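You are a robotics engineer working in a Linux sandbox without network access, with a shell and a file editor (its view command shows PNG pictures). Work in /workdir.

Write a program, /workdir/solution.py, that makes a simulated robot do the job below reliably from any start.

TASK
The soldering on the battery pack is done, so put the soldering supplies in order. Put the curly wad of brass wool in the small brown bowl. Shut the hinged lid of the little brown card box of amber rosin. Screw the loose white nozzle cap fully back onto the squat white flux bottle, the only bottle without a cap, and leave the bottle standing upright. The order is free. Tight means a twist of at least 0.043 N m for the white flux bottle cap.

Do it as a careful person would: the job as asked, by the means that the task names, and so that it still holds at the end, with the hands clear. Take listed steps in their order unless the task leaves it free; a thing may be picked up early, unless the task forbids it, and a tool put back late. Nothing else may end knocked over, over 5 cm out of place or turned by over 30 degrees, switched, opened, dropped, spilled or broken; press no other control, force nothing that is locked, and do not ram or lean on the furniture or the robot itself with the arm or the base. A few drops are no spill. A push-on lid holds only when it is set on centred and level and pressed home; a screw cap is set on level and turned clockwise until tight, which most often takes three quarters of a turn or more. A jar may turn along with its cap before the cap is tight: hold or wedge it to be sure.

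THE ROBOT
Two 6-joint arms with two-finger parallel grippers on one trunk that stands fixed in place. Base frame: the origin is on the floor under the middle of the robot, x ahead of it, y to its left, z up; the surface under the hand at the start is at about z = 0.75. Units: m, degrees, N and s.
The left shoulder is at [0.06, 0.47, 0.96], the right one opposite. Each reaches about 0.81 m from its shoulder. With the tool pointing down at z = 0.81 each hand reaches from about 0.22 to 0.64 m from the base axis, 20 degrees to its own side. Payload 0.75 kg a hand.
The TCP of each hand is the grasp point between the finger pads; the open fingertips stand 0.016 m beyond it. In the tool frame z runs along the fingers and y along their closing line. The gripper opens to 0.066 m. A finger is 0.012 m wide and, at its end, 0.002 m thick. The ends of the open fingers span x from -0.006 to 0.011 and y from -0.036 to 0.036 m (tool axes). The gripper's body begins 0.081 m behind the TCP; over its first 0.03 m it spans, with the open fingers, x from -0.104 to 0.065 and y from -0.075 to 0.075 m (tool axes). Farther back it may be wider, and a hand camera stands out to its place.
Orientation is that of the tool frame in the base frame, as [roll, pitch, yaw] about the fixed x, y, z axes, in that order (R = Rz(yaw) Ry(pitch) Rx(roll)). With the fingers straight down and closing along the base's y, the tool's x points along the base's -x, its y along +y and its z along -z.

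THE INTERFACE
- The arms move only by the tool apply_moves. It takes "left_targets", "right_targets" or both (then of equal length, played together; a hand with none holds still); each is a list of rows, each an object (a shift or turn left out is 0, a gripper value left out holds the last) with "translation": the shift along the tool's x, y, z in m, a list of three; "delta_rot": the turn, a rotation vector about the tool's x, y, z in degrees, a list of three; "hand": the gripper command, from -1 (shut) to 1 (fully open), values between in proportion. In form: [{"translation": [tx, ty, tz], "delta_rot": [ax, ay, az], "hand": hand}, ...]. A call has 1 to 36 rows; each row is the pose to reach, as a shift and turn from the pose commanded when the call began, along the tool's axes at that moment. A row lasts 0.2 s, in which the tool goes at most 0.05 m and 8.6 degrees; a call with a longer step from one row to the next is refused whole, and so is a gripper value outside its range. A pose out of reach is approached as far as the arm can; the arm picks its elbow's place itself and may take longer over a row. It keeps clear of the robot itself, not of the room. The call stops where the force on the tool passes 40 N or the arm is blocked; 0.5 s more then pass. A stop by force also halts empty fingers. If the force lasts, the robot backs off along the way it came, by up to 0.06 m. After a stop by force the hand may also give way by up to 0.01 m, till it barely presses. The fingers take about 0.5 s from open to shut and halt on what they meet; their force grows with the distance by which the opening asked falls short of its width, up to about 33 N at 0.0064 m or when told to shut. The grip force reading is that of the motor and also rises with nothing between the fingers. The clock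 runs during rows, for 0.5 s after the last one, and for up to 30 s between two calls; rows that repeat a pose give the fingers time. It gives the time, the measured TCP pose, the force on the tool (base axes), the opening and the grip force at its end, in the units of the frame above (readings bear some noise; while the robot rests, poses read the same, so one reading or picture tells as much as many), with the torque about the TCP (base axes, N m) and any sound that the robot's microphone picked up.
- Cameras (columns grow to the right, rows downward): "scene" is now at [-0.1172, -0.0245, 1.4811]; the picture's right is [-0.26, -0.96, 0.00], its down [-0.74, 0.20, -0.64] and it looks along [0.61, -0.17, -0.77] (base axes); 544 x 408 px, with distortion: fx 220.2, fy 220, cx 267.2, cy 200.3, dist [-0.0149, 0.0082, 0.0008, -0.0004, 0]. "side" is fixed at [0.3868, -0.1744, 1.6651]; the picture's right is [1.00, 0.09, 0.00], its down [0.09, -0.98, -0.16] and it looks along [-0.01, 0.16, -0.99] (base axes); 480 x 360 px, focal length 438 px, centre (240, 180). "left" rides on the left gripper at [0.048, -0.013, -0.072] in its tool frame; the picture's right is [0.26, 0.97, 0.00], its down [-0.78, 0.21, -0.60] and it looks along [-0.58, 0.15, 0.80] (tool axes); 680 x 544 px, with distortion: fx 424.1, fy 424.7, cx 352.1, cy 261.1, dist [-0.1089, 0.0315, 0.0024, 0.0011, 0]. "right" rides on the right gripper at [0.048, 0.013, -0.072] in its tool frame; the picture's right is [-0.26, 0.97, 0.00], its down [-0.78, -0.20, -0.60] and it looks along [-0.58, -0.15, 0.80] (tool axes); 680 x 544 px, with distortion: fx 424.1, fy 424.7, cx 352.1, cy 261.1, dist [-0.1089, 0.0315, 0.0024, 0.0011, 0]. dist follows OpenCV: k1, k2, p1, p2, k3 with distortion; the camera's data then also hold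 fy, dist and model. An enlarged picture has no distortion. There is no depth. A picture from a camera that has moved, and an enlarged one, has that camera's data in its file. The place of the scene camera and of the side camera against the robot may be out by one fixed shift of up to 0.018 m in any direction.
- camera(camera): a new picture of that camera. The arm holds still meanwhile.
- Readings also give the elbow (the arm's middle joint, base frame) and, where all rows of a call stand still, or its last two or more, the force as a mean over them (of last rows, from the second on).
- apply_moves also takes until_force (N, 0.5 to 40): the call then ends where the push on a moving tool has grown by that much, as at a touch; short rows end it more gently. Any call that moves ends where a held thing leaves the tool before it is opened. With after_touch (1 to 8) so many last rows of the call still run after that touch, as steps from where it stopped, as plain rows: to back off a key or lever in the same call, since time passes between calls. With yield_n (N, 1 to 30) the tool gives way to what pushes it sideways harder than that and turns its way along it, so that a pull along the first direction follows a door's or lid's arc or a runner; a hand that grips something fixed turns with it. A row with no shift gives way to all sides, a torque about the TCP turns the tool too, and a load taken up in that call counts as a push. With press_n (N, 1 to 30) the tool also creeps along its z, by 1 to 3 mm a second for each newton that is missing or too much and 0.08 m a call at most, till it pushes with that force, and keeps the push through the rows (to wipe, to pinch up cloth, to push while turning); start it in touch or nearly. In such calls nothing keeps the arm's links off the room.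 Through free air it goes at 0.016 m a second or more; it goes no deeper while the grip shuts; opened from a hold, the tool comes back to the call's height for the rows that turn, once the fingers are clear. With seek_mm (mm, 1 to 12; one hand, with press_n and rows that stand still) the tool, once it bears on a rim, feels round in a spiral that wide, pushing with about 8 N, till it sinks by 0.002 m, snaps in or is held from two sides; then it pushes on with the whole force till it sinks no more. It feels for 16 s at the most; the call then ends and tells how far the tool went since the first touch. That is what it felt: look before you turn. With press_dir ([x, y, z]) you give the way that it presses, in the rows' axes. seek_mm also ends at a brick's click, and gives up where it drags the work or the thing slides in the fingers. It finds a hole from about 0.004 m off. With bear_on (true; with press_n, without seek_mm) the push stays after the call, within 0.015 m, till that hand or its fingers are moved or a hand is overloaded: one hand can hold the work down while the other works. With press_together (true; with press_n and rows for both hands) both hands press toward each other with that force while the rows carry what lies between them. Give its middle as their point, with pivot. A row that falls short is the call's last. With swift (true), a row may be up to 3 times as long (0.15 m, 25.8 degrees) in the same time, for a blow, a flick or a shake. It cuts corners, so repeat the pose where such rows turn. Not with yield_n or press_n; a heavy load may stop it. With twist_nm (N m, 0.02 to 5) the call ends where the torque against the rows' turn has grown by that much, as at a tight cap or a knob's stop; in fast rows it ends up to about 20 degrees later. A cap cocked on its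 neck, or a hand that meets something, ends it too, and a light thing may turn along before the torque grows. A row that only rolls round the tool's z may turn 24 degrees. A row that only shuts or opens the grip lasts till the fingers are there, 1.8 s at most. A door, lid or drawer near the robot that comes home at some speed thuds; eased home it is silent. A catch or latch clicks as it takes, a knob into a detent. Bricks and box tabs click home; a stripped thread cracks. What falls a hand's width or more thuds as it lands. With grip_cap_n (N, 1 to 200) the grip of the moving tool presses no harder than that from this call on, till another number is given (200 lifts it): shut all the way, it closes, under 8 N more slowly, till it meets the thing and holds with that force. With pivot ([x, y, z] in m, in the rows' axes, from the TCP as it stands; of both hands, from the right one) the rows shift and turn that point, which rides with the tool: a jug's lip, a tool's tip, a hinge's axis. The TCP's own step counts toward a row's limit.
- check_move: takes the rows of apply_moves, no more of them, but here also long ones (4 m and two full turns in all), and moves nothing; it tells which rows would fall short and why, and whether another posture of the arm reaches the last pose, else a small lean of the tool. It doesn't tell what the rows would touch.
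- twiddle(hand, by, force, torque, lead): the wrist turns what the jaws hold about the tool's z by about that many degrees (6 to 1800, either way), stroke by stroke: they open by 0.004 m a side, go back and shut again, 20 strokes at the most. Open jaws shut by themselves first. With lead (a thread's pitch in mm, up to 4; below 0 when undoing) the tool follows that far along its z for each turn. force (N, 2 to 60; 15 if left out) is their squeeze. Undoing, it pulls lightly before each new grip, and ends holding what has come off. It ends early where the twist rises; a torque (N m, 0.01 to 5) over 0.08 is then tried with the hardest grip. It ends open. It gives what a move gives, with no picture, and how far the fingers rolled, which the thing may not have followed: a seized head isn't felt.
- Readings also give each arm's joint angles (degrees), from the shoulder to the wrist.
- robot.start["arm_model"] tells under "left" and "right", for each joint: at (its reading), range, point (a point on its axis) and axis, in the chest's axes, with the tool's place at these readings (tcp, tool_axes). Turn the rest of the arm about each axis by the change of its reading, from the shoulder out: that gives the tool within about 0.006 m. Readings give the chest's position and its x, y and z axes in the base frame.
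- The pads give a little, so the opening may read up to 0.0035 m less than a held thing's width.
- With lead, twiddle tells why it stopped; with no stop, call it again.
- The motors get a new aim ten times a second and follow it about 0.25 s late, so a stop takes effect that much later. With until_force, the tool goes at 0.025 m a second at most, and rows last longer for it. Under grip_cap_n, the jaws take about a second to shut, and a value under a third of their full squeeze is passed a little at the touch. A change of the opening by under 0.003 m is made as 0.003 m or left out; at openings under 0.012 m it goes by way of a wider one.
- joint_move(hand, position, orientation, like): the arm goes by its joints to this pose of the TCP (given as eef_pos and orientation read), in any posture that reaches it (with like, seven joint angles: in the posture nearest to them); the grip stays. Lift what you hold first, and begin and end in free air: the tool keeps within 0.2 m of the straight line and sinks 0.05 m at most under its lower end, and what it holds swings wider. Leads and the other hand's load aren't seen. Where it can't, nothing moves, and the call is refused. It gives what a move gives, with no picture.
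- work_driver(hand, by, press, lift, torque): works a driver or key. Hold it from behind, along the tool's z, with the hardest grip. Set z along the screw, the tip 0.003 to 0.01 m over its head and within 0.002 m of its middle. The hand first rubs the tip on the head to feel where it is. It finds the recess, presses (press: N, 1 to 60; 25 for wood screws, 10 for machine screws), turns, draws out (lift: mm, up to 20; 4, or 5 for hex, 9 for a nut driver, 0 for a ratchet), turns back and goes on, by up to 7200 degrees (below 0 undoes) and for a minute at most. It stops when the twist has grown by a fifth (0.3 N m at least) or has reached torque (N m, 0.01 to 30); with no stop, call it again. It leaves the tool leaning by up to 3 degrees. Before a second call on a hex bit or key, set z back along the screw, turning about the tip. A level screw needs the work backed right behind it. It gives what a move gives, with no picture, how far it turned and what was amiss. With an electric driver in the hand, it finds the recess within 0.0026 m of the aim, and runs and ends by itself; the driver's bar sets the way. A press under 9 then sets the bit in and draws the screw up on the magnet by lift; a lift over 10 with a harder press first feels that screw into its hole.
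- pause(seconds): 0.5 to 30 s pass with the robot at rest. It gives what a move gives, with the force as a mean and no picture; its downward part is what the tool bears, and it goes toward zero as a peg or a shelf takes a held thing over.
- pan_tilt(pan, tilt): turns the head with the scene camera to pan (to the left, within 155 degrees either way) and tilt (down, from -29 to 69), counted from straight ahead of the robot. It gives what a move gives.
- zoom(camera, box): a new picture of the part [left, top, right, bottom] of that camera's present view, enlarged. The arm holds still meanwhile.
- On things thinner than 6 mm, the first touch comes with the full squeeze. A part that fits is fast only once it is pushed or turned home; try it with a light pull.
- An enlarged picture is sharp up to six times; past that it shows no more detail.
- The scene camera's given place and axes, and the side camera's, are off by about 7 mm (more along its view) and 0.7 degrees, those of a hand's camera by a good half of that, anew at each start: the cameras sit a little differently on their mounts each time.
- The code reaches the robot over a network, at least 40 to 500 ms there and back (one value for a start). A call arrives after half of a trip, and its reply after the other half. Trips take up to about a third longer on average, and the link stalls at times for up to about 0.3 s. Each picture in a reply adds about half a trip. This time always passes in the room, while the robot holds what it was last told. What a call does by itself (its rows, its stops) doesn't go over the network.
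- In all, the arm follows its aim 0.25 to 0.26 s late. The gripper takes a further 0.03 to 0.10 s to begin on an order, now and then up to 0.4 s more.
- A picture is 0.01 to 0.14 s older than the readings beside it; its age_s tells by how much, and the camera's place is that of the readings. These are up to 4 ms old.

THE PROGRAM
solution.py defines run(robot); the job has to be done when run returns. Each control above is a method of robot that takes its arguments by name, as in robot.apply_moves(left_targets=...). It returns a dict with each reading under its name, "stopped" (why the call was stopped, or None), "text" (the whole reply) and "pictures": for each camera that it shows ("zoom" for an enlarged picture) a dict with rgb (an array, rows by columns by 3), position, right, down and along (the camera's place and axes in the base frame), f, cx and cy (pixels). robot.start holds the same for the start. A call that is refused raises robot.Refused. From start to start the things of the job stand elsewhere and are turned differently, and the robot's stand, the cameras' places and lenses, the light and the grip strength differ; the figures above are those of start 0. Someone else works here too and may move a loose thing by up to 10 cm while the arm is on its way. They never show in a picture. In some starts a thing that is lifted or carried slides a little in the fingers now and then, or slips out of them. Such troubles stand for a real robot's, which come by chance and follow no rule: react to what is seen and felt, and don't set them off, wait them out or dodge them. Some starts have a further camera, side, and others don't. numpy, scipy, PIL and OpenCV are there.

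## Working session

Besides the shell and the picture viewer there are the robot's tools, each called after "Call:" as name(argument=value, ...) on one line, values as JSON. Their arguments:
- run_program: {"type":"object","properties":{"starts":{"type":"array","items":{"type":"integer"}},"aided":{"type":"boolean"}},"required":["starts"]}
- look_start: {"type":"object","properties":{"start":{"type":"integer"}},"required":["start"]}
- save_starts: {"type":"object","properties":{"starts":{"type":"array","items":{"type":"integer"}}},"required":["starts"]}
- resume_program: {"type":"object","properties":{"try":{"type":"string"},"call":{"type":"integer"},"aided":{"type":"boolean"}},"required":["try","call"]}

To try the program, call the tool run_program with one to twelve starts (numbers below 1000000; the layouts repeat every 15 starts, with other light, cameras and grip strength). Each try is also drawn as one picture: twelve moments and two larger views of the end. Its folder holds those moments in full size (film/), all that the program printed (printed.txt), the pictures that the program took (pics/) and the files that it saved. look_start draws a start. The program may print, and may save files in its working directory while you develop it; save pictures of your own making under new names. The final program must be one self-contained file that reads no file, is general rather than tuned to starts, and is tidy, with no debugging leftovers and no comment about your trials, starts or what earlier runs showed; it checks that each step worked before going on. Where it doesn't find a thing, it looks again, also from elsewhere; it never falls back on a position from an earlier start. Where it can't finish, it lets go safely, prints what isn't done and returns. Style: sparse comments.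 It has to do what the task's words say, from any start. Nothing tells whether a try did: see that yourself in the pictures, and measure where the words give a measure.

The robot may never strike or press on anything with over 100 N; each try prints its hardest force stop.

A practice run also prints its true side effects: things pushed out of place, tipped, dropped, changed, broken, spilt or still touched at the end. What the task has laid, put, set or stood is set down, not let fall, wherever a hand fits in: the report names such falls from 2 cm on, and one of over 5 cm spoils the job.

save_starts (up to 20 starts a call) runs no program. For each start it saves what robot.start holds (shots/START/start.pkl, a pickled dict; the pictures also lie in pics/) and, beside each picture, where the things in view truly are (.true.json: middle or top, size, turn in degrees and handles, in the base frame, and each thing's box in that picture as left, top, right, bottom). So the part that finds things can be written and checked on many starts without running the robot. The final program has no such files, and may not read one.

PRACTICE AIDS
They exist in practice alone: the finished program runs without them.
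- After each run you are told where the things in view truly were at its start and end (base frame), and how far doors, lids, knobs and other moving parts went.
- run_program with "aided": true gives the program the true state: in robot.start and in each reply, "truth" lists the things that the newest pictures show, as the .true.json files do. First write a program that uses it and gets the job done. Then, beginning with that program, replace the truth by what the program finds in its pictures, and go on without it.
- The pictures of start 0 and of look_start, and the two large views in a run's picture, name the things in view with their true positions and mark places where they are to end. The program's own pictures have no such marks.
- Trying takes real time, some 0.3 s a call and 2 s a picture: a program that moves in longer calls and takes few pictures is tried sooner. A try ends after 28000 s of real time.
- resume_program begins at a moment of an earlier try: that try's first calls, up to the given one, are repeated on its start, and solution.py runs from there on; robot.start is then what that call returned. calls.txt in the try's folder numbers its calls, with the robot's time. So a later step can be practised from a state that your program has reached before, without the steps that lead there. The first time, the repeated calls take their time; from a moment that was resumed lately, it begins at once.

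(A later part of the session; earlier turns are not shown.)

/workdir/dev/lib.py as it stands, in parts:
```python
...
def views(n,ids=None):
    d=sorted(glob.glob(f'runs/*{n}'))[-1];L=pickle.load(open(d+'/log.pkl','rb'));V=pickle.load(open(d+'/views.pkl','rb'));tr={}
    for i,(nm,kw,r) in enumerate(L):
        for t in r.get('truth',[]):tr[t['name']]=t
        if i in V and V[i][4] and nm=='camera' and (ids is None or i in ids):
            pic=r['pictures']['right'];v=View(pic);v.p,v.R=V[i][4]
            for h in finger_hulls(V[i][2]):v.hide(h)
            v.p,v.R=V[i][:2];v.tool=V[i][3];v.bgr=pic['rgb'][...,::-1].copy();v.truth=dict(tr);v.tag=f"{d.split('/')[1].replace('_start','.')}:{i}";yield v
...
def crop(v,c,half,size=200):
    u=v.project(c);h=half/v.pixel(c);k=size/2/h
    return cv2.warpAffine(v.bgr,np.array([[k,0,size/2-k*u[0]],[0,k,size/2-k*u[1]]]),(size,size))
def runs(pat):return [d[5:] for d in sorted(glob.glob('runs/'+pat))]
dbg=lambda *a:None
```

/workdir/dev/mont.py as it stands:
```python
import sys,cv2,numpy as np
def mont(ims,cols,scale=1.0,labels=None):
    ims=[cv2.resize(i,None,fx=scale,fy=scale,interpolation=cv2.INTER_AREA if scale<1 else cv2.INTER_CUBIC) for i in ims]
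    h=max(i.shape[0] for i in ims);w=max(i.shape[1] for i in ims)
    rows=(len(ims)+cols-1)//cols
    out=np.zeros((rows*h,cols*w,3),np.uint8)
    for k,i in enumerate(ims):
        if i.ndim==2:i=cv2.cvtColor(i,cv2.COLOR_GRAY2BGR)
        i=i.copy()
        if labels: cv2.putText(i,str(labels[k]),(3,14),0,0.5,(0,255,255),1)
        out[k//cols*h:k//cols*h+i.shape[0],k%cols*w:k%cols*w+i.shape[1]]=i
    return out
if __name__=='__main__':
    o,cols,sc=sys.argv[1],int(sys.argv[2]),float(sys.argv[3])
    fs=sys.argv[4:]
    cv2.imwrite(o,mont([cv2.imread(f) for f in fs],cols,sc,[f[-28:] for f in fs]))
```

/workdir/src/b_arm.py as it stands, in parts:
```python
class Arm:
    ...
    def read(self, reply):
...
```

Call:
run_program(starts=[120,122,123,124,125,127,128,129,130,131,132,134], aided=true)

```text
start 120: the program ran to its end; ended at 264 s after 190 calls; force stops 0; side effects: none; picture: runs/022_start120/film.png
truly, at the start (base frame, m): brass wool wad middle [0.479, -0.039, 0.758], turned 97.0 degrees; brown scrap bowl middle [0.516, -0.245, 0.764], turned -114.0 degrees; rosin box lid middle [0.469, 0.07, 0.779], turned to 110.0 degrees (shut 0.0, open 140.0); white flux bottle middle [0.567, -0.031, 0.785], turned 132.0 degrees; red balance wire middle [0.281, 0.131, 0.798]; white balance wire middle [0.272, 0.115, 0.797]; yellow balance wire middle [0.278, 0.14, 0.795]; red power lead middle [0.225, 0.112, 0.79]; bare battery pack middle [0.297, 0.124, 0.773], turned -106.0 degrees; iron switch middle [0.304, -0.115, 0.773], turned to -12.0 degrees (shut -12.0, open 12.0); work lamp head middle [0.512, 0.244, 0.919], turned to -0.0 degrees (shut -35.0, open 35.0); grey power lead middle [0.359, 0.191, 0.779]; soldering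 iron middle [0.328, -0.067, 0.76], turned -118.0 degrees; solder wire middle [0.413, 0.192, 0.78]; tweezers leg middle [0.287, 0.237, 0.754], turned to -0.0 degrees (shut 0.0, open 5.0); steel tweezers middle [0.287, 0.251, 0.754], turned -69.0 degrees
truly, at the end (base frame, m): brass wool wad middle [0.519, -0.248, 0.772], turned 85.0 degrees; brown scrap bowl middle [0.519, -0.244, 0.764], turned -113.0 degrees; rosin box lid middle [0.448, 0.07, 0.765], turned to -0.0 degrees (shut 0.0, open 140.0); white flux bottle middle [0.437, -0.124, 0.785], turned 5.0 degrees; white flux bottle cap middle [0.437, -0.124, 0.827], turned -159.0 degrees; combination pliers middle [0.352, -0.251, 0.758], turned -90.0 degrees; pliers handle middle [0.325, -0.273, 0.758], turned to 0.0 degrees (shut 0.0, open 32.0); iron switch middle [0.304, -0.115, 0.773], turned to -12.0 degrees (shut -12.0, open 12.0); soldering iron middle [0.328, -0.067, 0.76], turned -118.0 degrees; work lamp head middle [0.512, 0.244, 0.919], turned to -0.0 degrees (shut -35.0, open 35.0); yellow balance wire middle [0.278, 0.14, 0.795]; red balance wire middle [0.281, 0.131, 0.798]; white balance wire middle [0.272, 0.115, 0.797]; grey power lead middle [0.359, 0.191, 0.779]; tweezers leg middle [0.287, 0.237, 0.754], turned to -0.0 degrees (shut 0.0, open 5.0); steel tweezers middle [0.287, 0.251, 0.754], turned -69.0 degrees
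truly, parts that move: rosin box lid turns from 0 (shut) to 140 (open) degrees: 110 at the start, -0 to 110 on the way, -0 at the end; iron switch turns from -12 (shut) to 12 (open) degrees: -12 at the start, -12 to -12 on the way, -12 at the end; work lamp head turns from -35 (shut) to 35 (open) degrees: -0 at the start, -0 to -0 on the way, -0 at the end; tweezers leg turns from 0 (shut) to 5 (open) degrees: -0 at the start, -0 to -0 on the way, -0 at the end; pliers handle turns from 0 (shut) to 32 (open) degrees: 0 at the start, 0 to 0 on the way, 0 at the end; glue gun trigger turns from 0 (shut) to 20 (open) degrees: -0 at the start, -0 to -0 on the way, -0 at the end

start 122: the program ran to its end; ended at 282 s after 199 calls; force stops 0; side effects: none; picture: runs/022_start122/film.png
truly, at the start (base frame, m): brass wool wad middle [0.434, -0.117, 0.758], turned -90.0 degrees; brown scrap bowl middle [0.527, -0.325, 0.764], turned 69.0 degrees; rosin box lid middle [0.469, 0.02, 0.779], turned to 110.0 degrees (shut 0.0, open 140.0); white flux bottle middle [0.516, -0.092, 0.785], turned 15.0 degrees; work lamp head middle [0.512, 0.193, 0.919], turned to -0.0 degrees (shut -35.0, open 35.0); red balance wire middle [0.281, 0.081, 0.798]; yellow balance wire middle [0.278, 0.09, 0.795]; white balance wire middle [0.272, 0.065, 0.797]; grey power lead middle [0.359, 0.141, 0.779]; bare battery pack middle [0.297, 0.074, 0.773], turned -106.0 degrees; solder wire middle [0.413, 0.142, 0.78]; red power lead middle [0.225, 0.062, 0.79]; solder spool middle [0.425, 0.14, 0.763], turned -90.0 degrees; pink wire offcut middle [0.371, 0.15, 0.751]; steel tweezers middle [0.287, 0.201, 0.754], turned -69.0 degrees; tweezers leg middle [0.287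, 0.187, 0.754], turned to -0.0 degrees (shut 0.0, open 5.0)
truly, at the end (base frame, m): brass wool wad middle [0.531, -0.324, 0.771], turned -118.0 degrees; brown scrap bowl middle [0.529, -0.325, 0.764], turned 69.0 degrees; rosin box lid middle [0.447, 0.019, 0.765], turned to -0.0 degrees (shut 0.0, open 140.0); white flux bottle middle [0.436, -0.109, 0.785], turned 160.0 degrees; white flux bottle cap middle [0.436, -0.109, 0.827], turned 142.0 degrees; iron switch middle [0.304, -0.165, 0.773], turned to -12.0 degrees (shut -12.0, open 12.0); soldering iron middle [0.328, -0.117, 0.76], turned -118.0 degrees; combination pliers middle [0.352, -0.301, 0.758], turned -90.0 degrees; pliers handle middle [0.324, -0.323, 0.758], turned to 0.0 degrees (shut 0.0, open 32.0); work lamp head middle [0.512, 0.193, 0.919], turned to -0.0 degrees (shut -35.0, open 35.0); direct socket middle [0.414, 0.382, 0.805], turned -88.0 degrees; test bulb middle [0.471, 0.454, 0.876], turned -88.0 degrees; rosin box middle [0.449, 0.019, 0.757], turned -90.0 degrees; grey spare knob middle [0.366, 0.39, 0.785], turned to -0.0 degrees (shut -135.0, open 135.0); yellow balance wire middle [0.278, 0.09, 0.795]; red balance wire middle [0.281, 0.081, 0.798]
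truly, parts that move: rosin box lid turns from 0 (shut) to 140 (open) degrees: 110 at the start, -0 to 110 on the way, -0 at the end; work lamp head turns from -35 (shut) to 35 (open) degrees: -0 at the start, -0 to -0 on the way, -0 at the end; tweezers leg turns from 0 (shut) to 5 (open) degrees: -0 at the start, -0 to -0 on the way, -0 at the end; iron switch turns from -12 (shut) to 12 (open) degrees: -12 at the start, -12 to -12 on the way, -12 at the end; pliers handle turns from 0 (shut) to 32 (open) degrees: 0 at the start, 0 to 0 on the way, 0 at the end; grey spare knob turns from -135 (shut) to 135 (open) degrees: -0 at the start, -0 to -0 on the way, -0 at the end; glue gun trigger turns from 0 (shut) to 20 (open) degrees: -0 at the start, -0 to -0 on the way, -0 at the end

start 123: the program ran to its end; ended at 259 s after 189 calls; force stops 0; side effects: none; picture: runs/022_start123/film.png
truly, at the start (base frame, m): brass wool wad middle [0.469, -0.04, 0.758], turned -77.0 degrees; brown scrap bowl middle [0.565, -0.246, 0.764], turned -45.0 degrees; rosin box lid middle [0.469, 0.07, 0.779], turned to 110.0 degrees (shut 0.0, open 140.0); white flux bottle middle [0.557, -0.043, 0.785], turned 173.0 degrees; red balance wire middle [0.281, 0.131, 0.798]; white balance wire middle [0.272, 0.115, 0.797]; yellow balance wire middle [0.278, 0.14, 0.795]; work lamp head middle [0.512, 0.243, 0.919], turned to -0.0 degrees (shut -35.0, open 35.0); bare battery pack middle [0.297, 0.124, 0.773], turned -106.0 degrees; grey power lead middle [0.359, 0.191, 0.779]; red power lead middle [0.225, 0.112, 0.79]; solder wire middle [0.413, 0.192, 0.78]; solder spool middle [0.425, 0.19, 0.763], turned -90.0 degrees; pink wire offcut middle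 [0.371, 0.2, 0.751]; rosin box middle [0.45, 0.07, 0.757], turned -90.0 degrees; tweezers leg middle [0.287, 0.237, 0.754], turned to -0.0 degrees (shut 0.0, open 5.0)
truly, at the end (base frame, m): brass wool wad middle [0.566, -0.245, 0.772], turned -107.0 degrees; brown scrap bowl middle [0.565, -0.246, 0.764], turned -46.0 degrees; rosin box lid middle [0.447, 0.07, 0.765], turned to -0.0 degrees (shut 0.0, open 140.0); white flux bottle middle [0.432, -0.117, 0.785], turned 26.0 degrees; white flux bottle cap middle [0.432, -0.117, 0.827], turned -153.0 degrees; combination pliers middle [0.352, -0.251, 0.758], turned -90.0 degrees; pliers handle middle [0.324, -0.273, 0.758], turned to 0.0 degrees (shut 0.0, open 32.0); iron switch middle [0.304, -0.115, 0.773], turned to -12.0 degrees (shut -12.0, open 12.0); soldering iron middle [0.328, -0.067, 0.76], turned -118.0 degrees; work lamp head middle [0.512, 0.243, 0.919], turned to -0.0 degrees (shut -35.0, open 35.0); red balance wire middle [0.281, 0.131, 0.798]; yellow balance wire middle [0.278, 0.14, 0.795]; white balance wire middle [0.272, 0.115, 0.797]; grey power lead middle [0.359, 0.191, 0.779]; tweezers leg middle [0.287, 0.237, 0.754], turned to -0.0 degrees (shut 0.0, open 5.0); steel tweezers middle [0.287, 0.251, 0.754], turned -69.0 degrees
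truly, parts that move: rosin box lid turns from 0 (shut) to 140 (open) degrees: 110 at the start, -0 to 110 on the way, -0 at the end; work lamp head turns from -35 (shut) to 35 (open) degrees: -0 at the start, -0 to -0 on the way, -0 at the end; tweezers leg turns from 0 (shut) to 5 (open) degrees: -0 at the start, -0 to -0 on the way, -0 at the end; pliers handle turns from 0 (shut) to 32 (open) degrees: 0 at the start, 0 to 0 on the way, 0 at the end; iron switch turns from -12 (shut) to 12 (open) degrees: -12 at the start, -12 to -12 on the way, -12 at the end; glue gun trigger turns from 0 (shut) to 20 (open) degrees: -0 at the start, -0 to -0 on the way, -0 at the end

start 124: the program ran to its end; ended at 288 s after 190 calls; force stops 0; side effects: none; picture: runs/022_start124/film.png
truly, at the start (base frame, m): brass wool wad middle [0.443, -0.08, 0.758], turned -76.0 degrees; brown scrap bowl middle [0.564, -0.208, 0.764], turned -129.0 degrees; rosin box lid middle [0.469, 0.07, 0.779], turned to 110.0 degrees (shut 0.0, open 140.0); white flux bottle middle [0.543, -0.048, 0.785], turned 158.0 degrees; work lamp head middle [0.512, 0.243, 0.919], turned to -0.0 degrees (shut -35.0, open 35.0); solder wire middle [0.413, 0.192, 0.78]; grey power lead middle [0.359, 0.191, 0.779]; white balance wire middle [0.272, 0.115, 0.797]; solder spool middle [0.425, 0.19, 0.763], turned -90.0 degrees; bare battery pack middle [0.297, 0.124, 0.773], turned -106.0 degrees; pink wire offcut middle [0.371, 0.2, 0.751]; battery case lid middle [0.402, 0.272, 0.765], turned 88.0 degrees; rosin box middle [0.45, 0.07, 0.757], turned -90.0 degrees; red power lead middle [0.225, 0.112, 0.79]; steel tweezers middle [0.287, 0.251, 0.754], turned -69.0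 degrees; tweezers leg middle [0.287, 0.237, 0.754], turned to -0.0 degrees (shut 0.0, open 5.0)
truly, at the end (base frame, m): brass wool wad middle [0.565, -0.203, 0.772], turned -80.0 degrees; brown scrap bowl middle [0.565, -0.207, 0.764], turned -129.0 degrees; rosin box lid middle [0.447, 0.07, 0.765], turned to -0.0 degrees (shut 0.0, open 140.0); white flux bottle middle [0.436, -0.121, 0.785], turned -69.0 degrees; white flux bottle cap middle [0.436, -0.121, 0.827], turned 73.0 degrees; combination pliers middle [0.352, -0.251, 0.758], turned -90.0 degrees; pliers handle middle [0.324, -0.273, 0.758], turned to 0.0 degrees (shut 0.0, open 32.0); iron switch middle [0.304, -0.115, 0.773], turned to -12.0 degrees (shut -12.0, open 12.0); soldering iron middle [0.328, -0.067, 0.76], turned -118.0 degrees; work lamp head middle [0.512, 0.243, 0.919], turned to -0.0 degrees (shut -35.0, open 35.0); white balance wire middle [0.272, 0.115, 0.797]; grey power lead middle [0.359, 0.191, 0.779]; tweezers leg middle [0.287, 0.237, 0.754], turned to -0.0 degrees (shut 0.0, open 5.0); steel tweezers middle [0.287, 0.251, 0.754], turned -69.0 degrees; red power lead middle [0.225, 0.112, 0.79]; iron cord middle [0.331, -0.344, 0.683]
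truly, parts that move: rosin box lid turns from 0 (shut) to 140 (open) degrees: 110 at the start, -0 to 110 on the way, -0 at the end; work lamp head turns from -35 (shut) to 35 (open) degrees: -0 at the start, -0 to -0 on the way, -0 at the end; tweezers leg turns from 0 (shut) to 5 (open) degrees: -0 at the start, -0 to -0 on the way, -0 at the end; iron switch turns from -12 (shut) to 12 (open) degrees: -12 at the start, -12 to -12 on the way, -12 at the end; pliers handle turns from 0 (shut) to 32 (open) degrees: 0 at the start, 0 to 0 on the way, 0 at the end; glue gun trigger turns from 0 (shut) to 20 (open) degrees: -0 at the start, -0 to -0 on the way, -0 at the end

start 125: the program ran to its end; ended at 369 s after 204 calls; force stops 0; side effects: none; picture: runs/022_start125/film.png
truly, at the start (base frame, m): brass wool wad middle [0.445, -0.048, 0.758], turned -156.0 degrees; brown scrap bowl middle [0.568, -0.283, 0.764], turned -91.0 degrees; rosin box lid middle [0.469, 0.07, 0.779], turned to 110.0 degrees (shut 0.0, open 140.0); white flux bottle middle [0.527, -0.054, 0.785], turned 88.0 degrees; red balance wire middle [0.281, 0.131, 0.798]; yellow balance wire middle [0.278, 0.14, 0.795]; white balance wire middle [0.272, 0.115, 0.797]; work lamp head middle [0.512, 0.243, 0.919], turned to -0.0 degrees (shut -35.0, open 35.0); grey power lead middle [0.359, 0.191, 0.779]; bare battery pack middle [0.297, 0.124, 0.773], turned -106.0 degrees; red power lead middle [0.225, 0.112, 0.79]; solder wire middle [0.413, 0.192, 0.78]; solder spool middle [0.425, 0.19, 0.763], turned -90.0 degrees; pink wire offcut middle [0.371, 0.2, 0.751]; steel tweezers middle [0.287, 0.251, 0.754], turned -69.0 degrees; tweezers leg middle [0.287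, 0.237, 0.754], turned to -0.0 degrees (shut 0.0, open 5.0)
truly, at the end (base frame, m): brass wool wad middle [0.57, -0.284, 0.772], turned 171.0 degrees; brown scrap bowl middle [0.568, -0.282, 0.764], turned -91.0 degrees; rosin box lid middle [0.447, 0.069, 0.765], turned to -0.0 degrees (shut 0.0, open 140.0); white flux bottle middle [0.431, -0.132, 0.785], turned -36.0 degrees; white flux bottle cap middle [0.431, -0.132, 0.827], turned -139.0 degrees; combination pliers middle [0.352, -0.251, 0.758], turned -90.0 degrees; pliers handle middle [0.324, -0.273, 0.758], turned to 0.0 degrees (shut 0.0, open 32.0); iron switch middle [0.304, -0.115, 0.773], turned to -12.0 degrees (shut -12.0, open 12.0); soldering iron middle [0.328, -0.067, 0.76], turned -118.0 degrees; work lamp head middle [0.512, 0.243, 0.919], turned to -0.0 degrees (shut -35.0, open 35.0); yellow balance wire middle [0.278, 0.14, 0.795]; red balance wire middle [0.281, 0.131, 0.798]; white balance wire middle [0.272, 0.115, 0.797]; grey power lead middle [0.359, 0.191, 0.779]; tweezers leg middle [0.287, 0.237, 0.754], turned to -0.0 degrees (shut 0.0, open 5.0); steel tweezers middle [0.287, 0.251, 0.754], turned -69.0 degrees
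truly, parts that move: rosin box lid turns from 0 (shut) to 140 (open) degrees: 110 at the start, -0 to 110 on the way, -0 at the end; work lamp head turns from -35 (shut) to 35 (open) degrees: -0 at the start, -0 to -0 on the way, -0 at the end; tweezers leg turns from 0 (shut) to 5 (open) degrees: -0 at the start, -0 to -0 on the way, -0 at the end; pliers handle turns from 0 (shut) to 32 (open) degrees: 0 at the start, 0 to 0 on the way, 0 at the end; iron switch turns from -12 (shut) to 12 (open) degrees: -12 at the start, -12 to -12 on the way, -12 at the end; glue gun trigger turns from 0 (shut) to 20 (open) degrees: -0 at the start, -0 to -0 on the way, -0 at the end

start 127: the program ran to its end; ended at 260 s after 183 calls; force stops 0; side effects: none; picture: runs/022_start127/film.png
truly, at the start (base frame, m): brass wool wad middle [0.444, -0.084, 0.758], turned -108.0 degrees; brown scrap bowl middle [0.504, -0.295, 0.764], turned 176.0 degrees; rosin box lid middle [0.469, 0.07, 0.779], turned to 110.0 degrees (shut 0.0, open 140.0); white flux bottle middle [0.542, -0.06, 0.785], turned -68.0 degrees; red balance wire middle [0.281, 0.131, 0.798]; combination pliers middle [0.352, -0.251, 0.758], turned -90.0 degrees; white balance wire middle [0.272, 0.115, 0.797]; iron switch middle [0.304, -0.115, 0.773], turned to -12.0 degrees (shut -12.0, open 12.0); yellow balance wire middle [0.278, 0.14, 0.795]; pliers handle middle [0.325, -0.273, 0.758], turned to 0.0 degrees (shut 0.0, open 32.0); red power lead middle [0.225, 0.112, 0.79]; soldering iron middle [0.328, -0.067, 0.76], turned -118.0 degrees; bare battery pack middle [0.297, 0.124, 0.773], turned -106.0 degrees; work lamp head middle [0.512, 0.244, 0.919], turned to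 -0.0 degrees (shut -35.0, open 35.0); grey power lead middle [0.359, 0.191, 0.779]; white flux bottle cap middle [0.54, -0.115, 0.768], turned -90.0 degrees
truly, at the end (base frame, m): brass wool wad middle [0.508, -0.293, 0.771], turned -147.0 degrees; brown scrap bowl middle [0.505, -0.295, 0.764], turned 176.0 degrees; rosin box lid middle [0.446, 0.069, 0.765], turned to -0.0 degrees (shut 0.0, open 140.0); white flux bottle middle [0.438, -0.13, 0.785], turned -166.0 degrees; white flux bottle cap middle [0.438, -0.13, 0.827], turned -103.0 degrees; combination pliers middle [0.352, -0.251, 0.758], turned -90.0 degrees; pliers handle middle [0.325, -0.273, 0.758], turned to 0.0 degrees (shut 0.0, open 32.0); iron switch middle [0.304, -0.115, 0.773], turned to -12.0 degrees (shut -12.0, open 12.0); soldering iron middle [0.328, -0.067, 0.76], turned -118.0 degrees; work lamp head middle [0.512, 0.244, 0.919], turned to -0.0 degrees (shut -35.0, open 35.0); yellow balance wire middle [0.278, 0.14, 0.795]; red balance wire middle [0.281, 0.131, 0.798]; white balance wire middle [0.272, 0.115, 0.797]; grey power lead middle [0.359, 0.191, 0.779]; tweezers leg middle [0.287, 0.237, 0.754], turned to -0.0 degrees (shut 0.0, open 5.0); steel tweezers middle [0.287, 0.251, 0.754], turned -69.0 degrees
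truly, parts that move: rosin box lid turns from 0 (shut) to 140 (open) degrees: 110 at the start, -0 to 110 on the way, -0 at the end; iron switch turns from -12 (shut) to 12 (open) degrees: -12 at the start, -12 to -12 on the way, -12 at the end; pliers handle turns from 0 (shut) to 32 (open) degrees: 0 at the start, 0 to 0 on the way, 0 at the end; work lamp head turns from -35 (shut) to 35 (open) degrees: -0 at the start, -0 to -0 on the way, -0 at the end; tweezers leg turns from 0 (shut) to 5 (open) degrees: -0 at the start, -0 to -0 on the way, -0 at the end; glue gun trigger turns from 0 (shut) to 20 (open) degrees: -0 at the start, -0 to -0 on the way, -0 at the end

start 128: the program ran to its end; ended at 284 s after 189 calls; force stops 0; side effects: none; picture: runs/022_start128/film.png
truly, at the start (base frame, m): brass wool wad middle [0.477, -0.113, 0.758], turned 171.0 degrees; brown scrap bowl middle [0.537, -0.269, 0.764], turned -55.0 degrees; rosin box lid middle [0.469, 0.07, 0.779], turned to 110.0 degrees (shut 0.0, open 140.0); white flux bottle middle [0.524, -0.025, 0.785], turned 163.0 degrees; red balance wire middle [0.281, 0.131, 0.798]; white balance wire middle [0.272, 0.115, 0.797]; yellow balance wire middle [0.278, 0.14, 0.795]; work lamp head middle [0.512, 0.244, 0.919], turned to -0.0 degrees (shut -35.0, open 35.0); bare battery pack middle [0.297, 0.124, 0.773], turned -106.0 degrees; grey power lead middle [0.359, 0.191, 0.779]; solder wire middle [0.413, 0.192, 0.78]; solder spool middle [0.425, 0.19, 0.763], turned -90.0 degrees; pink wire offcut middle [0.371, 0.2, 0.751]; combination pliers middle [0.352, -0.251, 0.758], turned -90.0 degrees; pliers handle middle [0.325, -0.273, 0.758], turned to 0.0 degrees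 (shut 0.0, open 32.0); rosin box middle [0.45, 0.07, 0.757], turned -90.0 degrees
truly, at the end (base frame, m): brass wool wad middle [0.543, -0.269, 0.773], turned 155.0 degrees; brown scrap bowl middle [0.538, -0.269, 0.764], turned -55.0 degrees; rosin box lid middle [0.448, 0.069, 0.765], turned to -0.0 degrees (shut 0.0, open 140.0); white flux bottle middle [0.42, -0.113, 0.785], turned -1.0 degrees; white flux bottle cap middle [0.42, -0.113, 0.827], turned -164.0 degrees; combination pliers middle [0.352, -0.251, 0.758], turned -90.0 degrees; pliers handle middle [0.325, -0.273, 0.758], turned to 0.0 degrees (shut 0.0, open 32.0); iron switch middle [0.304, -0.115, 0.773], turned to -12.0 degrees (shut -12.0, open 12.0); soldering iron middle [0.328, -0.067, 0.76], turned -118.0 degrees; work lamp head middle [0.512, 0.244, 0.919], turned to -0.0 degrees (shut -35.0, open 35.0); red balance wire middle [0.281, 0.131, 0.798]; yellow balance wire middle [0.278, 0.14, 0.795]; white balance wire middle [0.272, 0.115, 0.797]; grey power lead middle [0.359, 0.191, 0.779]; tweezers leg middle [0.287, 0.237, 0.754], turned to -0.0 degrees (shut 0.0, open 5.0); steel tweezers middle [0.287, 0.251, 0.754], turned -69.0 degrees
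truly, parts that move: rosin box lid turns from 0 (shut) to 140 (open) degrees: 110 at the start, -0 to 110 on the way, -0 at the end; work lamp head turns from -35 (shut) to 35 (open) degrees: -0 at the start, -0 to -0 on the way, -0 at the end; pliers handle turns from 0 (shut) to 32 (open) degrees: 0 at the start, 0 to 0 on the way, 0 at the end; iron switch turns from -12 (shut) to 12 (open) degrees: -12 at the start, -12 to -12 on the way, -12 at the end; tweezers leg turns from 0 (shut) to 5 (open) degrees: -0 at the start, -0 to -0 on the way, -0 at the end; glue gun trigger turns from 0 (shut) to 20 (open) degrees: -0 at the start, -0 to -0 on the way, -0 at the end

start 129: the program ran to its end; ended at 1224 s after 626 calls; force stops 0; side effects: none; picture: runs/022_start129/film.png
truly, at the start (base frame, m): brass wool wad middle [0.493, -0.053, 0.758], turned -61.0 degrees; brown scrap bowl middle [0.613, -0.234, 0.764], turned -13.0 degrees; rosin box lid middle [0.519, 0.07, 0.779], turned to 110.0 degrees (shut 0.0, open 140.0); white flux bottle middle [0.576, -0.028, 0.785], turned -95.0 degrees; iron switch middle [0.354, -0.115, 0.773], turned to -12.0 degrees (shut -12.0, open 12.0); combination pliers middle [0.402, -0.251, 0.758], turned -90.0 degrees; pliers handle middle [0.374, -0.273, 0.758], turned to 0.0 degrees (shut 0.0, open 32.0); white balance wire middle [0.322, 0.115, 0.797]; soldering iron middle [0.378, -0.067, 0.76], turned -118.0 degrees; red power lead middle [0.275, 0.112, 0.79]; red balance wire middle [0.331, 0.131, 0.798]; yellow balance wire middle [0.328, 0.14, 0.795]; bare battery pack middle [0.347, 0.124, 0.773], turned -106.0 degrees; grey power lead middle [0.409, 0.191, 0.779]; white flux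 bottle cap middle [0.59, -0.115, 0.768], turned -90.0 degrees; tweezers leg middle [0.337, 0.237, 0.754], turned to -0.0 degrees (shut 0.0, open 5.0)
truly, at the end (base frame, m): brass wool wad middle [0.615, -0.232, 0.77], turned -88.0 degrees; brown scrap bowl middle [0.614, -0.234, 0.764], turned -13.0 degrees; rosin box lid middle [0.497, 0.069, 0.765], turned to -0.0 degrees (shut 0.0, open 140.0); white flux bottle middle [0.448, -0.146, 0.785], turned -168.0 degrees; white flux bottle cap middle [0.448, -0.146, 0.827], turned -40.0 degrees; combination pliers middle [0.402, -0.251, 0.758], turned -90.0 degrees; iron switch middle [0.354, -0.115, 0.773], turned to -12.0 degrees (shut -12.0, open 12.0); pliers handle middle [0.374, -0.273, 0.758], turned to 0.0 degrees (shut 0.0, open 32.0); soldering iron middle [0.378, -0.067, 0.76], turned -118.0 degrees; yellow balance wire middle [0.328, 0.14, 0.795]; red balance wire middle [0.331, 0.131, 0.798]; white balance wire middle [0.322, 0.115, 0.797]; red power lead middle [0.275, 0.112, 0.79]; work lamp head middle [0.562, 0.243, 0.919], turned to -0.0 degrees (shut -35.0, open 35.0); iron cord middle [0.381, -0.344, 0.683]; tweezers leg middle [0.337, 0.237, 0.754], turned to -0.0 degrees (shut 0.0, open 5.0)
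truly, parts that move: rosin box lid turns from 0 (shut) to 140 (open) degrees: 110 at the start, -0 to 110 on the way, -0 at the end; iron switch turns from -12 (shut) to 12 (open) degrees: -12 at the start, -12 to -12 on the way, -12 at the end; pliers handle turns from 0 (shut) to 32 (open) degrees: 0 at the start, 0 to 0 on the way, 0 at the end; tweezers leg turns from 0 (shut) to 5 (open) degrees: -0 at the start, -0 to -0 on the way, -0 at the end; work lamp head turns from -35 (shut) to 35 (open) degrees: -0 at the start, -0 to -0 on the way, -0 at the end; glue gun trigger turns from 0 (shut) to 20 (open) degrees: -0 at the start, -0 to -0 on the way, -0 at the end
Not done: the rosin box is not shut (the box is nowhere to be seen).

start 130: the program ran to its end; ended at 952 s after 606 calls; force stops 0; side effects: none; picture: runs/022_start130/film.png
truly, at the start (base frame, m): brass wool wad middle [0.476, 0.005, 0.758], turned 93.0 degrees; brown scrap bowl middle [0.51, -0.202, 0.764], turned -75.0 degrees; rosin box lid middle [0.469, 0.12, 0.779], turned to 110.0 degrees (shut 0.0, open 140.0); white flux bottle middle [0.567, 0.015, 0.785], turned -143.0 degrees; combination pliers middle [0.352, -0.201, 0.758], turned -90.0 degrees; pliers handle middle [0.325, -0.223, 0.758], turned to 0.0 degrees (shut 0.0, open 32.0); iron switch middle [0.304, -0.065, 0.773], turned to -12.0 degrees (shut -12.0, open 12.0); soldering iron middle [0.328, -0.017, 0.76], turned -118.0 degrees; red balance wire middle [0.281, 0.181, 0.798]; white balance wire middle [0.272, 0.165, 0.797]; yellow balance wire middle [0.278, 0.19, 0.795]; work lamp head middle [0.512, 0.294, 0.919], turned to -0.0 degrees (shut -35.0, open 35.0); white flux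 bottle cap middle [0.54, -0.065, 0.768], turned -90.0 degrees; bare battery pack middle [0.297, 0.174, 0.773], turned -106.0 degrees; grey power lead middle [0.359, 0.241, 0.779]; solder wire middle [0.413, 0.242, 0.78]
truly, at the end (base frame, m): brass wool wad middle [0.512, -0.202, 0.771], turned 74.0 degrees; brown scrap bowl middle [0.513, -0.201, 0.764], turned -76.0 degrees; rosin box lid middle [0.447, 0.12, 0.765], turned to -0.0 degrees (shut 0.0, open 140.0); white flux bottle middle [0.419, -0.106, 0.785], turned -35.0 degrees; white flux bottle cap middle [0.419, -0.106, 0.827], turned 18.0 degrees; combination pliers middle [0.352, -0.201, 0.758], turned -90.0 degrees; pliers handle middle [0.325, -0.223, 0.758], turned to 0.0 degrees (shut 0.0, open 32.0); iron switch middle [0.304, -0.065, 0.773], turned to -12.0 degrees (shut -12.0, open 12.0); work lamp head middle [0.512, 0.294, 0.919], turned to -0.0 degrees (shut -35.0, open 35.0); soldering iron middle [0.328, -0.017, 0.76], turned -118.0 degrees; red balance wire middle [0.281, 0.181, 0.798]; yellow balance wire middle [0.278, 0.19, 0.795]; white balance wire middle [0.272, 0.165, 0.797]; grey power lead middle [0.359, 0.241, 0.779]; red half case middle [0.35, -0.428, 0.76], turned -87.0 degrees; iron cord middle [0.332, -0.294, 0.683]
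truly, parts that move: rosin box lid turns from 0 (shut) to 140 (open) degrees: 110 at the start, -0 to 110 on the way, -0 at the end; pliers handle turns from 0 (shut) to 32 (open) degrees: 0 at the start, 0 to 0 on the way, 0 at the end; iron switch turns from -12 (shut) to 12 (open) degrees: -12 at the start, -12 to -12 on the way, -12 at the end; work lamp head turns from -35 (shut) to 35 (open) degrees: -0 at the start, -0 to -0 on the way, -0 at the end; tweezers leg turns from 0 (shut) to 5 (open) degrees: -0 at the start, -0 to -0 on the way, -0 at the end; glue gun trigger turns from 0 (shut) to 20 (open) degrees: -0 at the start, -0 to -0 on the way, -0 at the end
Not done: the rosin box is not shut (the box is nowhere to be seen).

start 131: the program ran to its end; ended at 267 s after 189 calls; force stops 0; side effects: none; picture: runs/022_start131/film.png
truly, at the start (base frame, m): brass wool wad middle [0.502, -0.107, 0.758], turned -178.0 degrees; brown scrap bowl middle [0.549, -0.317, 0.764], turned -85.0 degrees; rosin box lid middle [0.519, 0.07, 0.779], turned to 110.0 degrees (shut 0.0, open 140.0); white flux bottle middle [0.574, -0.044, 0.785], turned -87.0 degrees; white balance wire middle [0.322, 0.115, 0.797]; red balance wire middle [0.331, 0.131, 0.798]; yellow balance wire middle [0.328, 0.14, 0.795]; red power lead middle [0.275, 0.112, 0.79]; bare battery pack middle [0.347, 0.124, 0.773], turned -106.0 degrees; grey power lead middle [0.409, 0.191, 0.779]; solder wire middle [0.463, 0.192, 0.78]; pink wire offcut middle [0.421, 0.2, 0.751]; rosin box middle [0.5, 0.07, 0.757], turned -90.0 degrees; tweezers leg middle [0.337, 0.237, 0.754], turned to -0.0 degrees (shut 0.0, open 5.0); steel tweezers middle [0.337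, 0.251, 0.754], turned -69.0 degrees; solder spool middle [0.475, 0.19, 0.763], turned -90.0 degrees
truly, at the end (base frame, m): brass wool wad middle [0.555, -0.317, 0.771], turned 139.0 degrees; brown scrap bowl middle [0.549, -0.316, 0.764], turned -87.0 degrees; rosin box lid middle [0.497, 0.069, 0.765], turned to -0.0 degrees (shut 0.0, open 140.0); white flux bottle middle [0.45, -0.132, 0.785], turned 112.0 degrees; white flux bottle cap middle [0.45, -0.132, 0.827], turned -134.0 degrees; combination pliers middle [0.402, -0.251, 0.758], turned -90.0 degrees; iron switch middle [0.354, -0.115, 0.773], turned to -12.0 degrees (shut -12.0, open 12.0); pliers handle middle [0.374, -0.273, 0.758], turned to 0.0 degrees (shut 0.0, open 32.0); soldering iron middle [0.378, -0.067, 0.76], turned -118.0 degrees; yellow balance wire middle [0.328, 0.14, 0.795]; red balance wire middle [0.331, 0.131, 0.798]; white balance wire middle [0.322, 0.115, 0.797]; work lamp head middle [0.562, 0.243, 0.919], turned to -0.0 degrees (shut -35.0, open 35.0); red power lead middle [0.275, 0.112, 0.79]; iron cord middle [0.381, -0.344, 0.683]; tweezers leg middle [0.337, 0.237, 0.754], turned to -0.0 degrees (shut 0.0, open 5.0)
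truly, parts that move: rosin box lid turns from 0 (shut) to 140 (open) degrees: 110 at the start, -0 to 110 on the way, -0 at the end; tweezers leg turns from 0 (shut) to 5 (open) degrees: -0 at the start, -0 to -0 on the way, -0 at the end; iron switch turns from -12 (shut) to 12 (open) degrees: -12 at the start, -12 to -12 on the way, -12 at the end; pliers handle turns from 0 (shut) to 32 (open) degrees: 0 at the start, 0 to 0 on the way, 0 at the end; work lamp head turns from -35 (shut) to 35 (open) degrees: -0 at the start, -0 to -0 on the way, -0 at the end; glue gun trigger turns from 0 (shut) to 20 (open) degrees: -0 at the start, -0 to -0 on the way, -0 at the end

start 132: the program ran to its end; ended at 326 s after 219 calls; force stops 0; side effects: none; picture: runs/022_start132/film.png
truly, at the start (base frame, m): brass wool wad middle [0.434, -0.117, 0.758], turned -90.0 degrees; brown scrap bowl middle [0.546, -0.28, 0.764], turned 163.0 degrees; rosin box lid middle [0.469, 0.02, 0.779], turned to 110.0 degrees (shut 0.0, open 140.0); white flux bottle middle [0.512, -0.072, 0.785], turned -4.0 degrees; red balance wire middle [0.281, 0.081, 0.798]; white balance wire middle [0.272, 0.065, 0.797]; yellow balance wire middle [0.278, 0.09, 0.795]; red power lead middle [0.225, 0.062, 0.79]; bare battery pack middle [0.297, 0.074, 0.773], turned -106.0 degrees; grey power lead middle [0.359, 0.141, 0.779]; work lamp head middle [0.512, 0.193, 0.919], turned to -0.0 degrees (shut -35.0, open 35.0); iron switch middle [0.304, -0.165, 0.773], turned to -12.0 degrees (shut -12.0, open 12.0); combination pliers middle [0.352, -0.301, 0.758], turned -90.0 degrees; solder wire middle [0.413, 0.142, 0.78]; pliers handle middle [0.324, -0.323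, 0.758], turned to 0.0 degrees (shut 0.0, open 32.0); soldering iron middle [0.328, -0.117, 0.76], turned -118.0 degrees
truly, at the end (base frame, m): brass wool wad middle [0.552, -0.278, 0.773], turned -122.0 degrees; brown scrap bowl middle [0.55, -0.279, 0.764], turned 161.0 degrees; rosin box lid middle [0.447, 0.019, 0.765], turned to -0.0 degrees (shut 0.0, open 140.0); white flux bottle middle [0.435, -0.129, 0.785], turned 67.0 degrees; white flux bottle cap middle [0.435, -0.129, 0.827], turned 63.0 degrees; iron switch middle [0.304, -0.165, 0.773], turned to -12.0 degrees (shut -12.0, open 12.0); soldering iron middle [0.328, -0.117, 0.76], turned -118.0 degrees; combination pliers middle [0.352, -0.301, 0.758], turned -90.0 degrees; pliers handle middle [0.324, -0.323, 0.758], turned to 0.0 degrees (shut 0.0, open 32.0); work lamp head middle [0.512, 0.193, 0.919], turned to -0.0 degrees (shut -35.0, open 35.0); direct socket middle [0.414, 0.382, 0.805], turned -88.0 degrees; test bulb middle [0.471, 0.454, 0.876], turned -88.0 degrees; rosin box middle [0.449, 0.019, 0.757], turned -90.0 degrees; grey spare knob middle [0.366, 0.39, 0.785], turned to -0.0 degrees (shut -135.0, open 135.0); yellow balance wire middle [0.278, 0.09, 0.795]; red balance wire middle [0.281, 0.081, 0.798]
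truly, parts that move: rosin box lid turns from 0 (shut) to 140 (open) degrees: 110 at the start, -0 to 110 on the way, -0 at the end; work lamp head turns from -35 (shut) to 35 (open) degrees: -0 at the start, -0 to -0 on the way, -0 at the end; iron switch turns from -12 (shut) to 12 (open) degrees: -12 at the start, -12 to -12 on the way, -12 at the end; pliers handle turns from 0 (shut) to 32 (open) degrees: 0 at the start, 0 to 0 on the way, 0 at the end; grey spare knob turns from -135 (shut) to 135 (open) degrees: -0 at the start, -0 to -0 on the way, -0 at the end; tweezers leg turns from 0 (shut) to 5 (open) degrees: -0 at the start, -0 to -0 on the way, -0 at the end; glue gun trigger turns from 0 (shut) to 20 (open) degrees: -0 at the start, -0 to -0 on the way, -0 at the end

start 134: the program ran to its end; ended at 286 s after 191 calls; force stops 0; side effects: none; picture: runs/022_start134/film.png
truly, at the start (base frame, m): brass wool wad middle [0.51, -0.103, 0.758], turned 13.0 degrees; brown scrap bowl middle [0.549, -0.26, 0.764], turned -4.0 degrees; rosin box lid middle [0.519, 0.07, 0.779], turned to 110.0 degrees (shut 0.0, open 140.0); white flux bottle middle [0.603, -0.043, 0.785], turned 107.0 degrees; red balance wire middle [0.331, 0.131, 0.798]; white balance wire middle [0.322, 0.115, 0.797]; yellow balance wire middle [0.328, 0.14, 0.795]; iron switch middle [0.354, -0.115, 0.773], turned to -12.0 degrees (shut -12.0, open 12.0); red power lead middle [0.275, 0.112, 0.79]; combination pliers middle [0.402, -0.251, 0.758], turned -90.0 degrees; pliers handle middle [0.374, -0.273, 0.758], turned to 0.0 degrees (shut 0.0, open 32.0); bare battery pack middle [0.347, 0.124, 0.773], turned -106.0 degrees; soldering iron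 middle [0.378, -0.067, 0.76], turned -118.0 degrees; grey power lead middle [0.409, 0.191, 0.779]; work lamp head middle [0.562, 0.243, 0.919], turned to -0.0 degrees (shut -35.0, open 35.0); solder wire middle [0.463, 0.192, 0.78]
truly, at the end (base frame, m): brass wool wad middle [0.55, -0.262, 0.769], turned -33.0 degrees; brown scrap bowl middle [0.549, -0.261, 0.764], turned -4.0 degrees; rosin box lid middle [0.496, 0.069, 0.765], turned to -0.0 degrees (shut 0.0, open 140.0); white flux bottle middle [0.456, -0.136, 0.785], turned 32.0 degrees; white flux bottle cap middle [0.456, -0.136, 0.827], turned 8.0 degrees; combination pliers middle [0.402, -0.251, 0.758], turned -90.0 degrees; iron switch middle [0.354, -0.115, 0.773], turned to -12.0 degrees (shut -12.0, open 12.0); pliers handle middle [0.374, -0.273, 0.758], turned to 0.0 degrees (shut 0.0, open 32.0); soldering iron middle [0.378, -0.067, 0.76], turned -118.0 degrees; yellow balance wire middle [0.328, 0.14, 0.795]; red balance wire middle [0.331, 0.131, 0.798]; white balance wire middle [0.322, 0.115, 0.797]; work lamp head middle [0.562, 0.243, 0.919], turned to -0.0 degrees (shut -35.0, open 35.0); red power lead middle [0.275, 0.112, 0.79]; iron cord middle [0.381, -0.344, 0.683]; tweezers leg middle [0.337, 0.237, 0.754], turned to -0.0 degrees (shut 0.0, open 5.0)
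truly, parts that move: rosin box lid turns from 0 (shut) to 140 (open) degrees: 110 at the start, -0 to 110 on the way, -0 at the end; iron switch turns from -12 (shut) to 12 (open) degrees: -12 at the start, -12 to -12 on the way, -12 at the end; pliers handle turns from 0 (shut) to 32 (open) degrees: 0 at the start, 0 to 0 on the way, 0 at the end; work lamp head turns from -35 (shut) to 35 (open) degrees: -0 at the start, -0 to -0 on the way, -0 at the end; tweezers leg turns from 0 (shut) to 5 (open) degrees: -0 at the start, -0 to -0 on the way, -0 at the end; glue gun trigger turns from 0 (shut) to 20 (open) degrees: -0 at the start, -0 to -0 on the way, -0 at the end
```

```bash
cd /workdir; cat > dev/sum.py <<'E'
import glob,sys,re
for d in sorted(glob.glob('runs/'+sys.argv[1])):
    t=open(d+'/dbg.txt').read().split('\n');o=[]
    for l in t:
        w=l.split()
        if len(w)<2:continue
        if w[1]=='clasp':o.append('c%d'%(float(w[w.index('w')+1])*1e3))
        if w[1]=='hold':m=re.match(r'.*?hold \[(.*?)\] \[(.*?)\] (\S+)',l);o.append('h%d/%s'%(float(m[1].split()[2]),m[3][1:]))
        if w[1]=='seat':o.append('S'+re.match(r'.*?seat \[(.*?)\]',l)[1].split()[2][:4])
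        if w[1]=='label':o.append('L'+str(max([0]+list(map(int,re.findall(r'\((\d+)\)',l))))))
        if w[1]=='lags':o.append('n%d'%len(l.split('[')[2].replace(']','').split()))
        if w[1]=='TROUBLE':o.append(w[0]+'<'+' '.join(w[2:])[-60:]+'>')
    print(d[5:],*o)
E
python3 dev/sum.py '022*' | cut -c1-260; cat > dev/t15.py <<'E'
exec(open('dev/lib.py').read())
import re
ims=[];tags=[]
for r in runs('022*')+runs('021*')+runs('020*'):
    t=open('runs/'+r+'/dbg.txt').read();ids=[int(a) for a in re.findall(r'\[(\d+)\] label',t)][:1]
    for v in views(r,ids):
        ims.append(crop(v,np.array(v.truth['rosin box lid']['centre']),.05,220));tags.append(v.tag)
cv2.imwrite('view/a.png',mont(ims,6,1,tags))
E
python3 dev/t15.py
```

```text
022_start120 c22 L881 c48 h45/.92 c20 h18/.96 c20 h18/.99 S63.4 c20 n27
022_start122 c21 L328 c47 h46/.92 c20 h18/.98 c20 h21/.91 S63.3 c20 n30
022_start123 c22 L347 c47 h40/.82 c20 h19/.99 c20 h20/.97 S63.8 c20 n25
022_start124 c22 L341 c48 h42/.79 c20 h19/.97 c20 h20/.96 S63.8 c20 n31
022_start125 c0 c22 L328 c47 h45/.94 c20 h22/.99 c20 h18/.98 S63.7 c20 n26
022_start127 c22 L326 c47 h46/.97 c20 h19/.97 c20 h20/.98 S63.6 c20 n24
022_start128 c22 L328 c48 h43/.93 c20 h20/.99 c20 h18/.99 S63.3 c20 n26
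022_start129 c22 L73 [142]<the box is nowhere to be seen> [211]<the box is nowhere to be seen> [280]<the box is nowhere to be seen> c47 [301]<ng left the tool; the commanded pose is now the measured one> c47 h43/.86 c20 h19/.99 c20 h20/.97 S63.3 c20 n22 [481]<
022_start130 c22 L73 [146]<the box is nowhere to be seen> [210]<the box is nowhere to be seen> [274]<the box is nowhere to be seen> c47 h38/.8 c20 h18/.95 c20 h18/.97 S63.9 c20 n30 [471]<the box is nowhere to be seen> [535]<the box is nowhere to be seen> [599]
022_start131 c22 L293 c47 h42/.8 c20 h19/.98 c20 h19/.94 S63.9 c20 n26
022_start132 c22 L316 c47 h44/.93 c20 h19/.97 c20 h19/.98 S63.4 c20 c20 n35
022_start134 c22 L305 c48 h57/.93 c20 h19/.79 c20 h20/.94 S64.1 c20 n22
```

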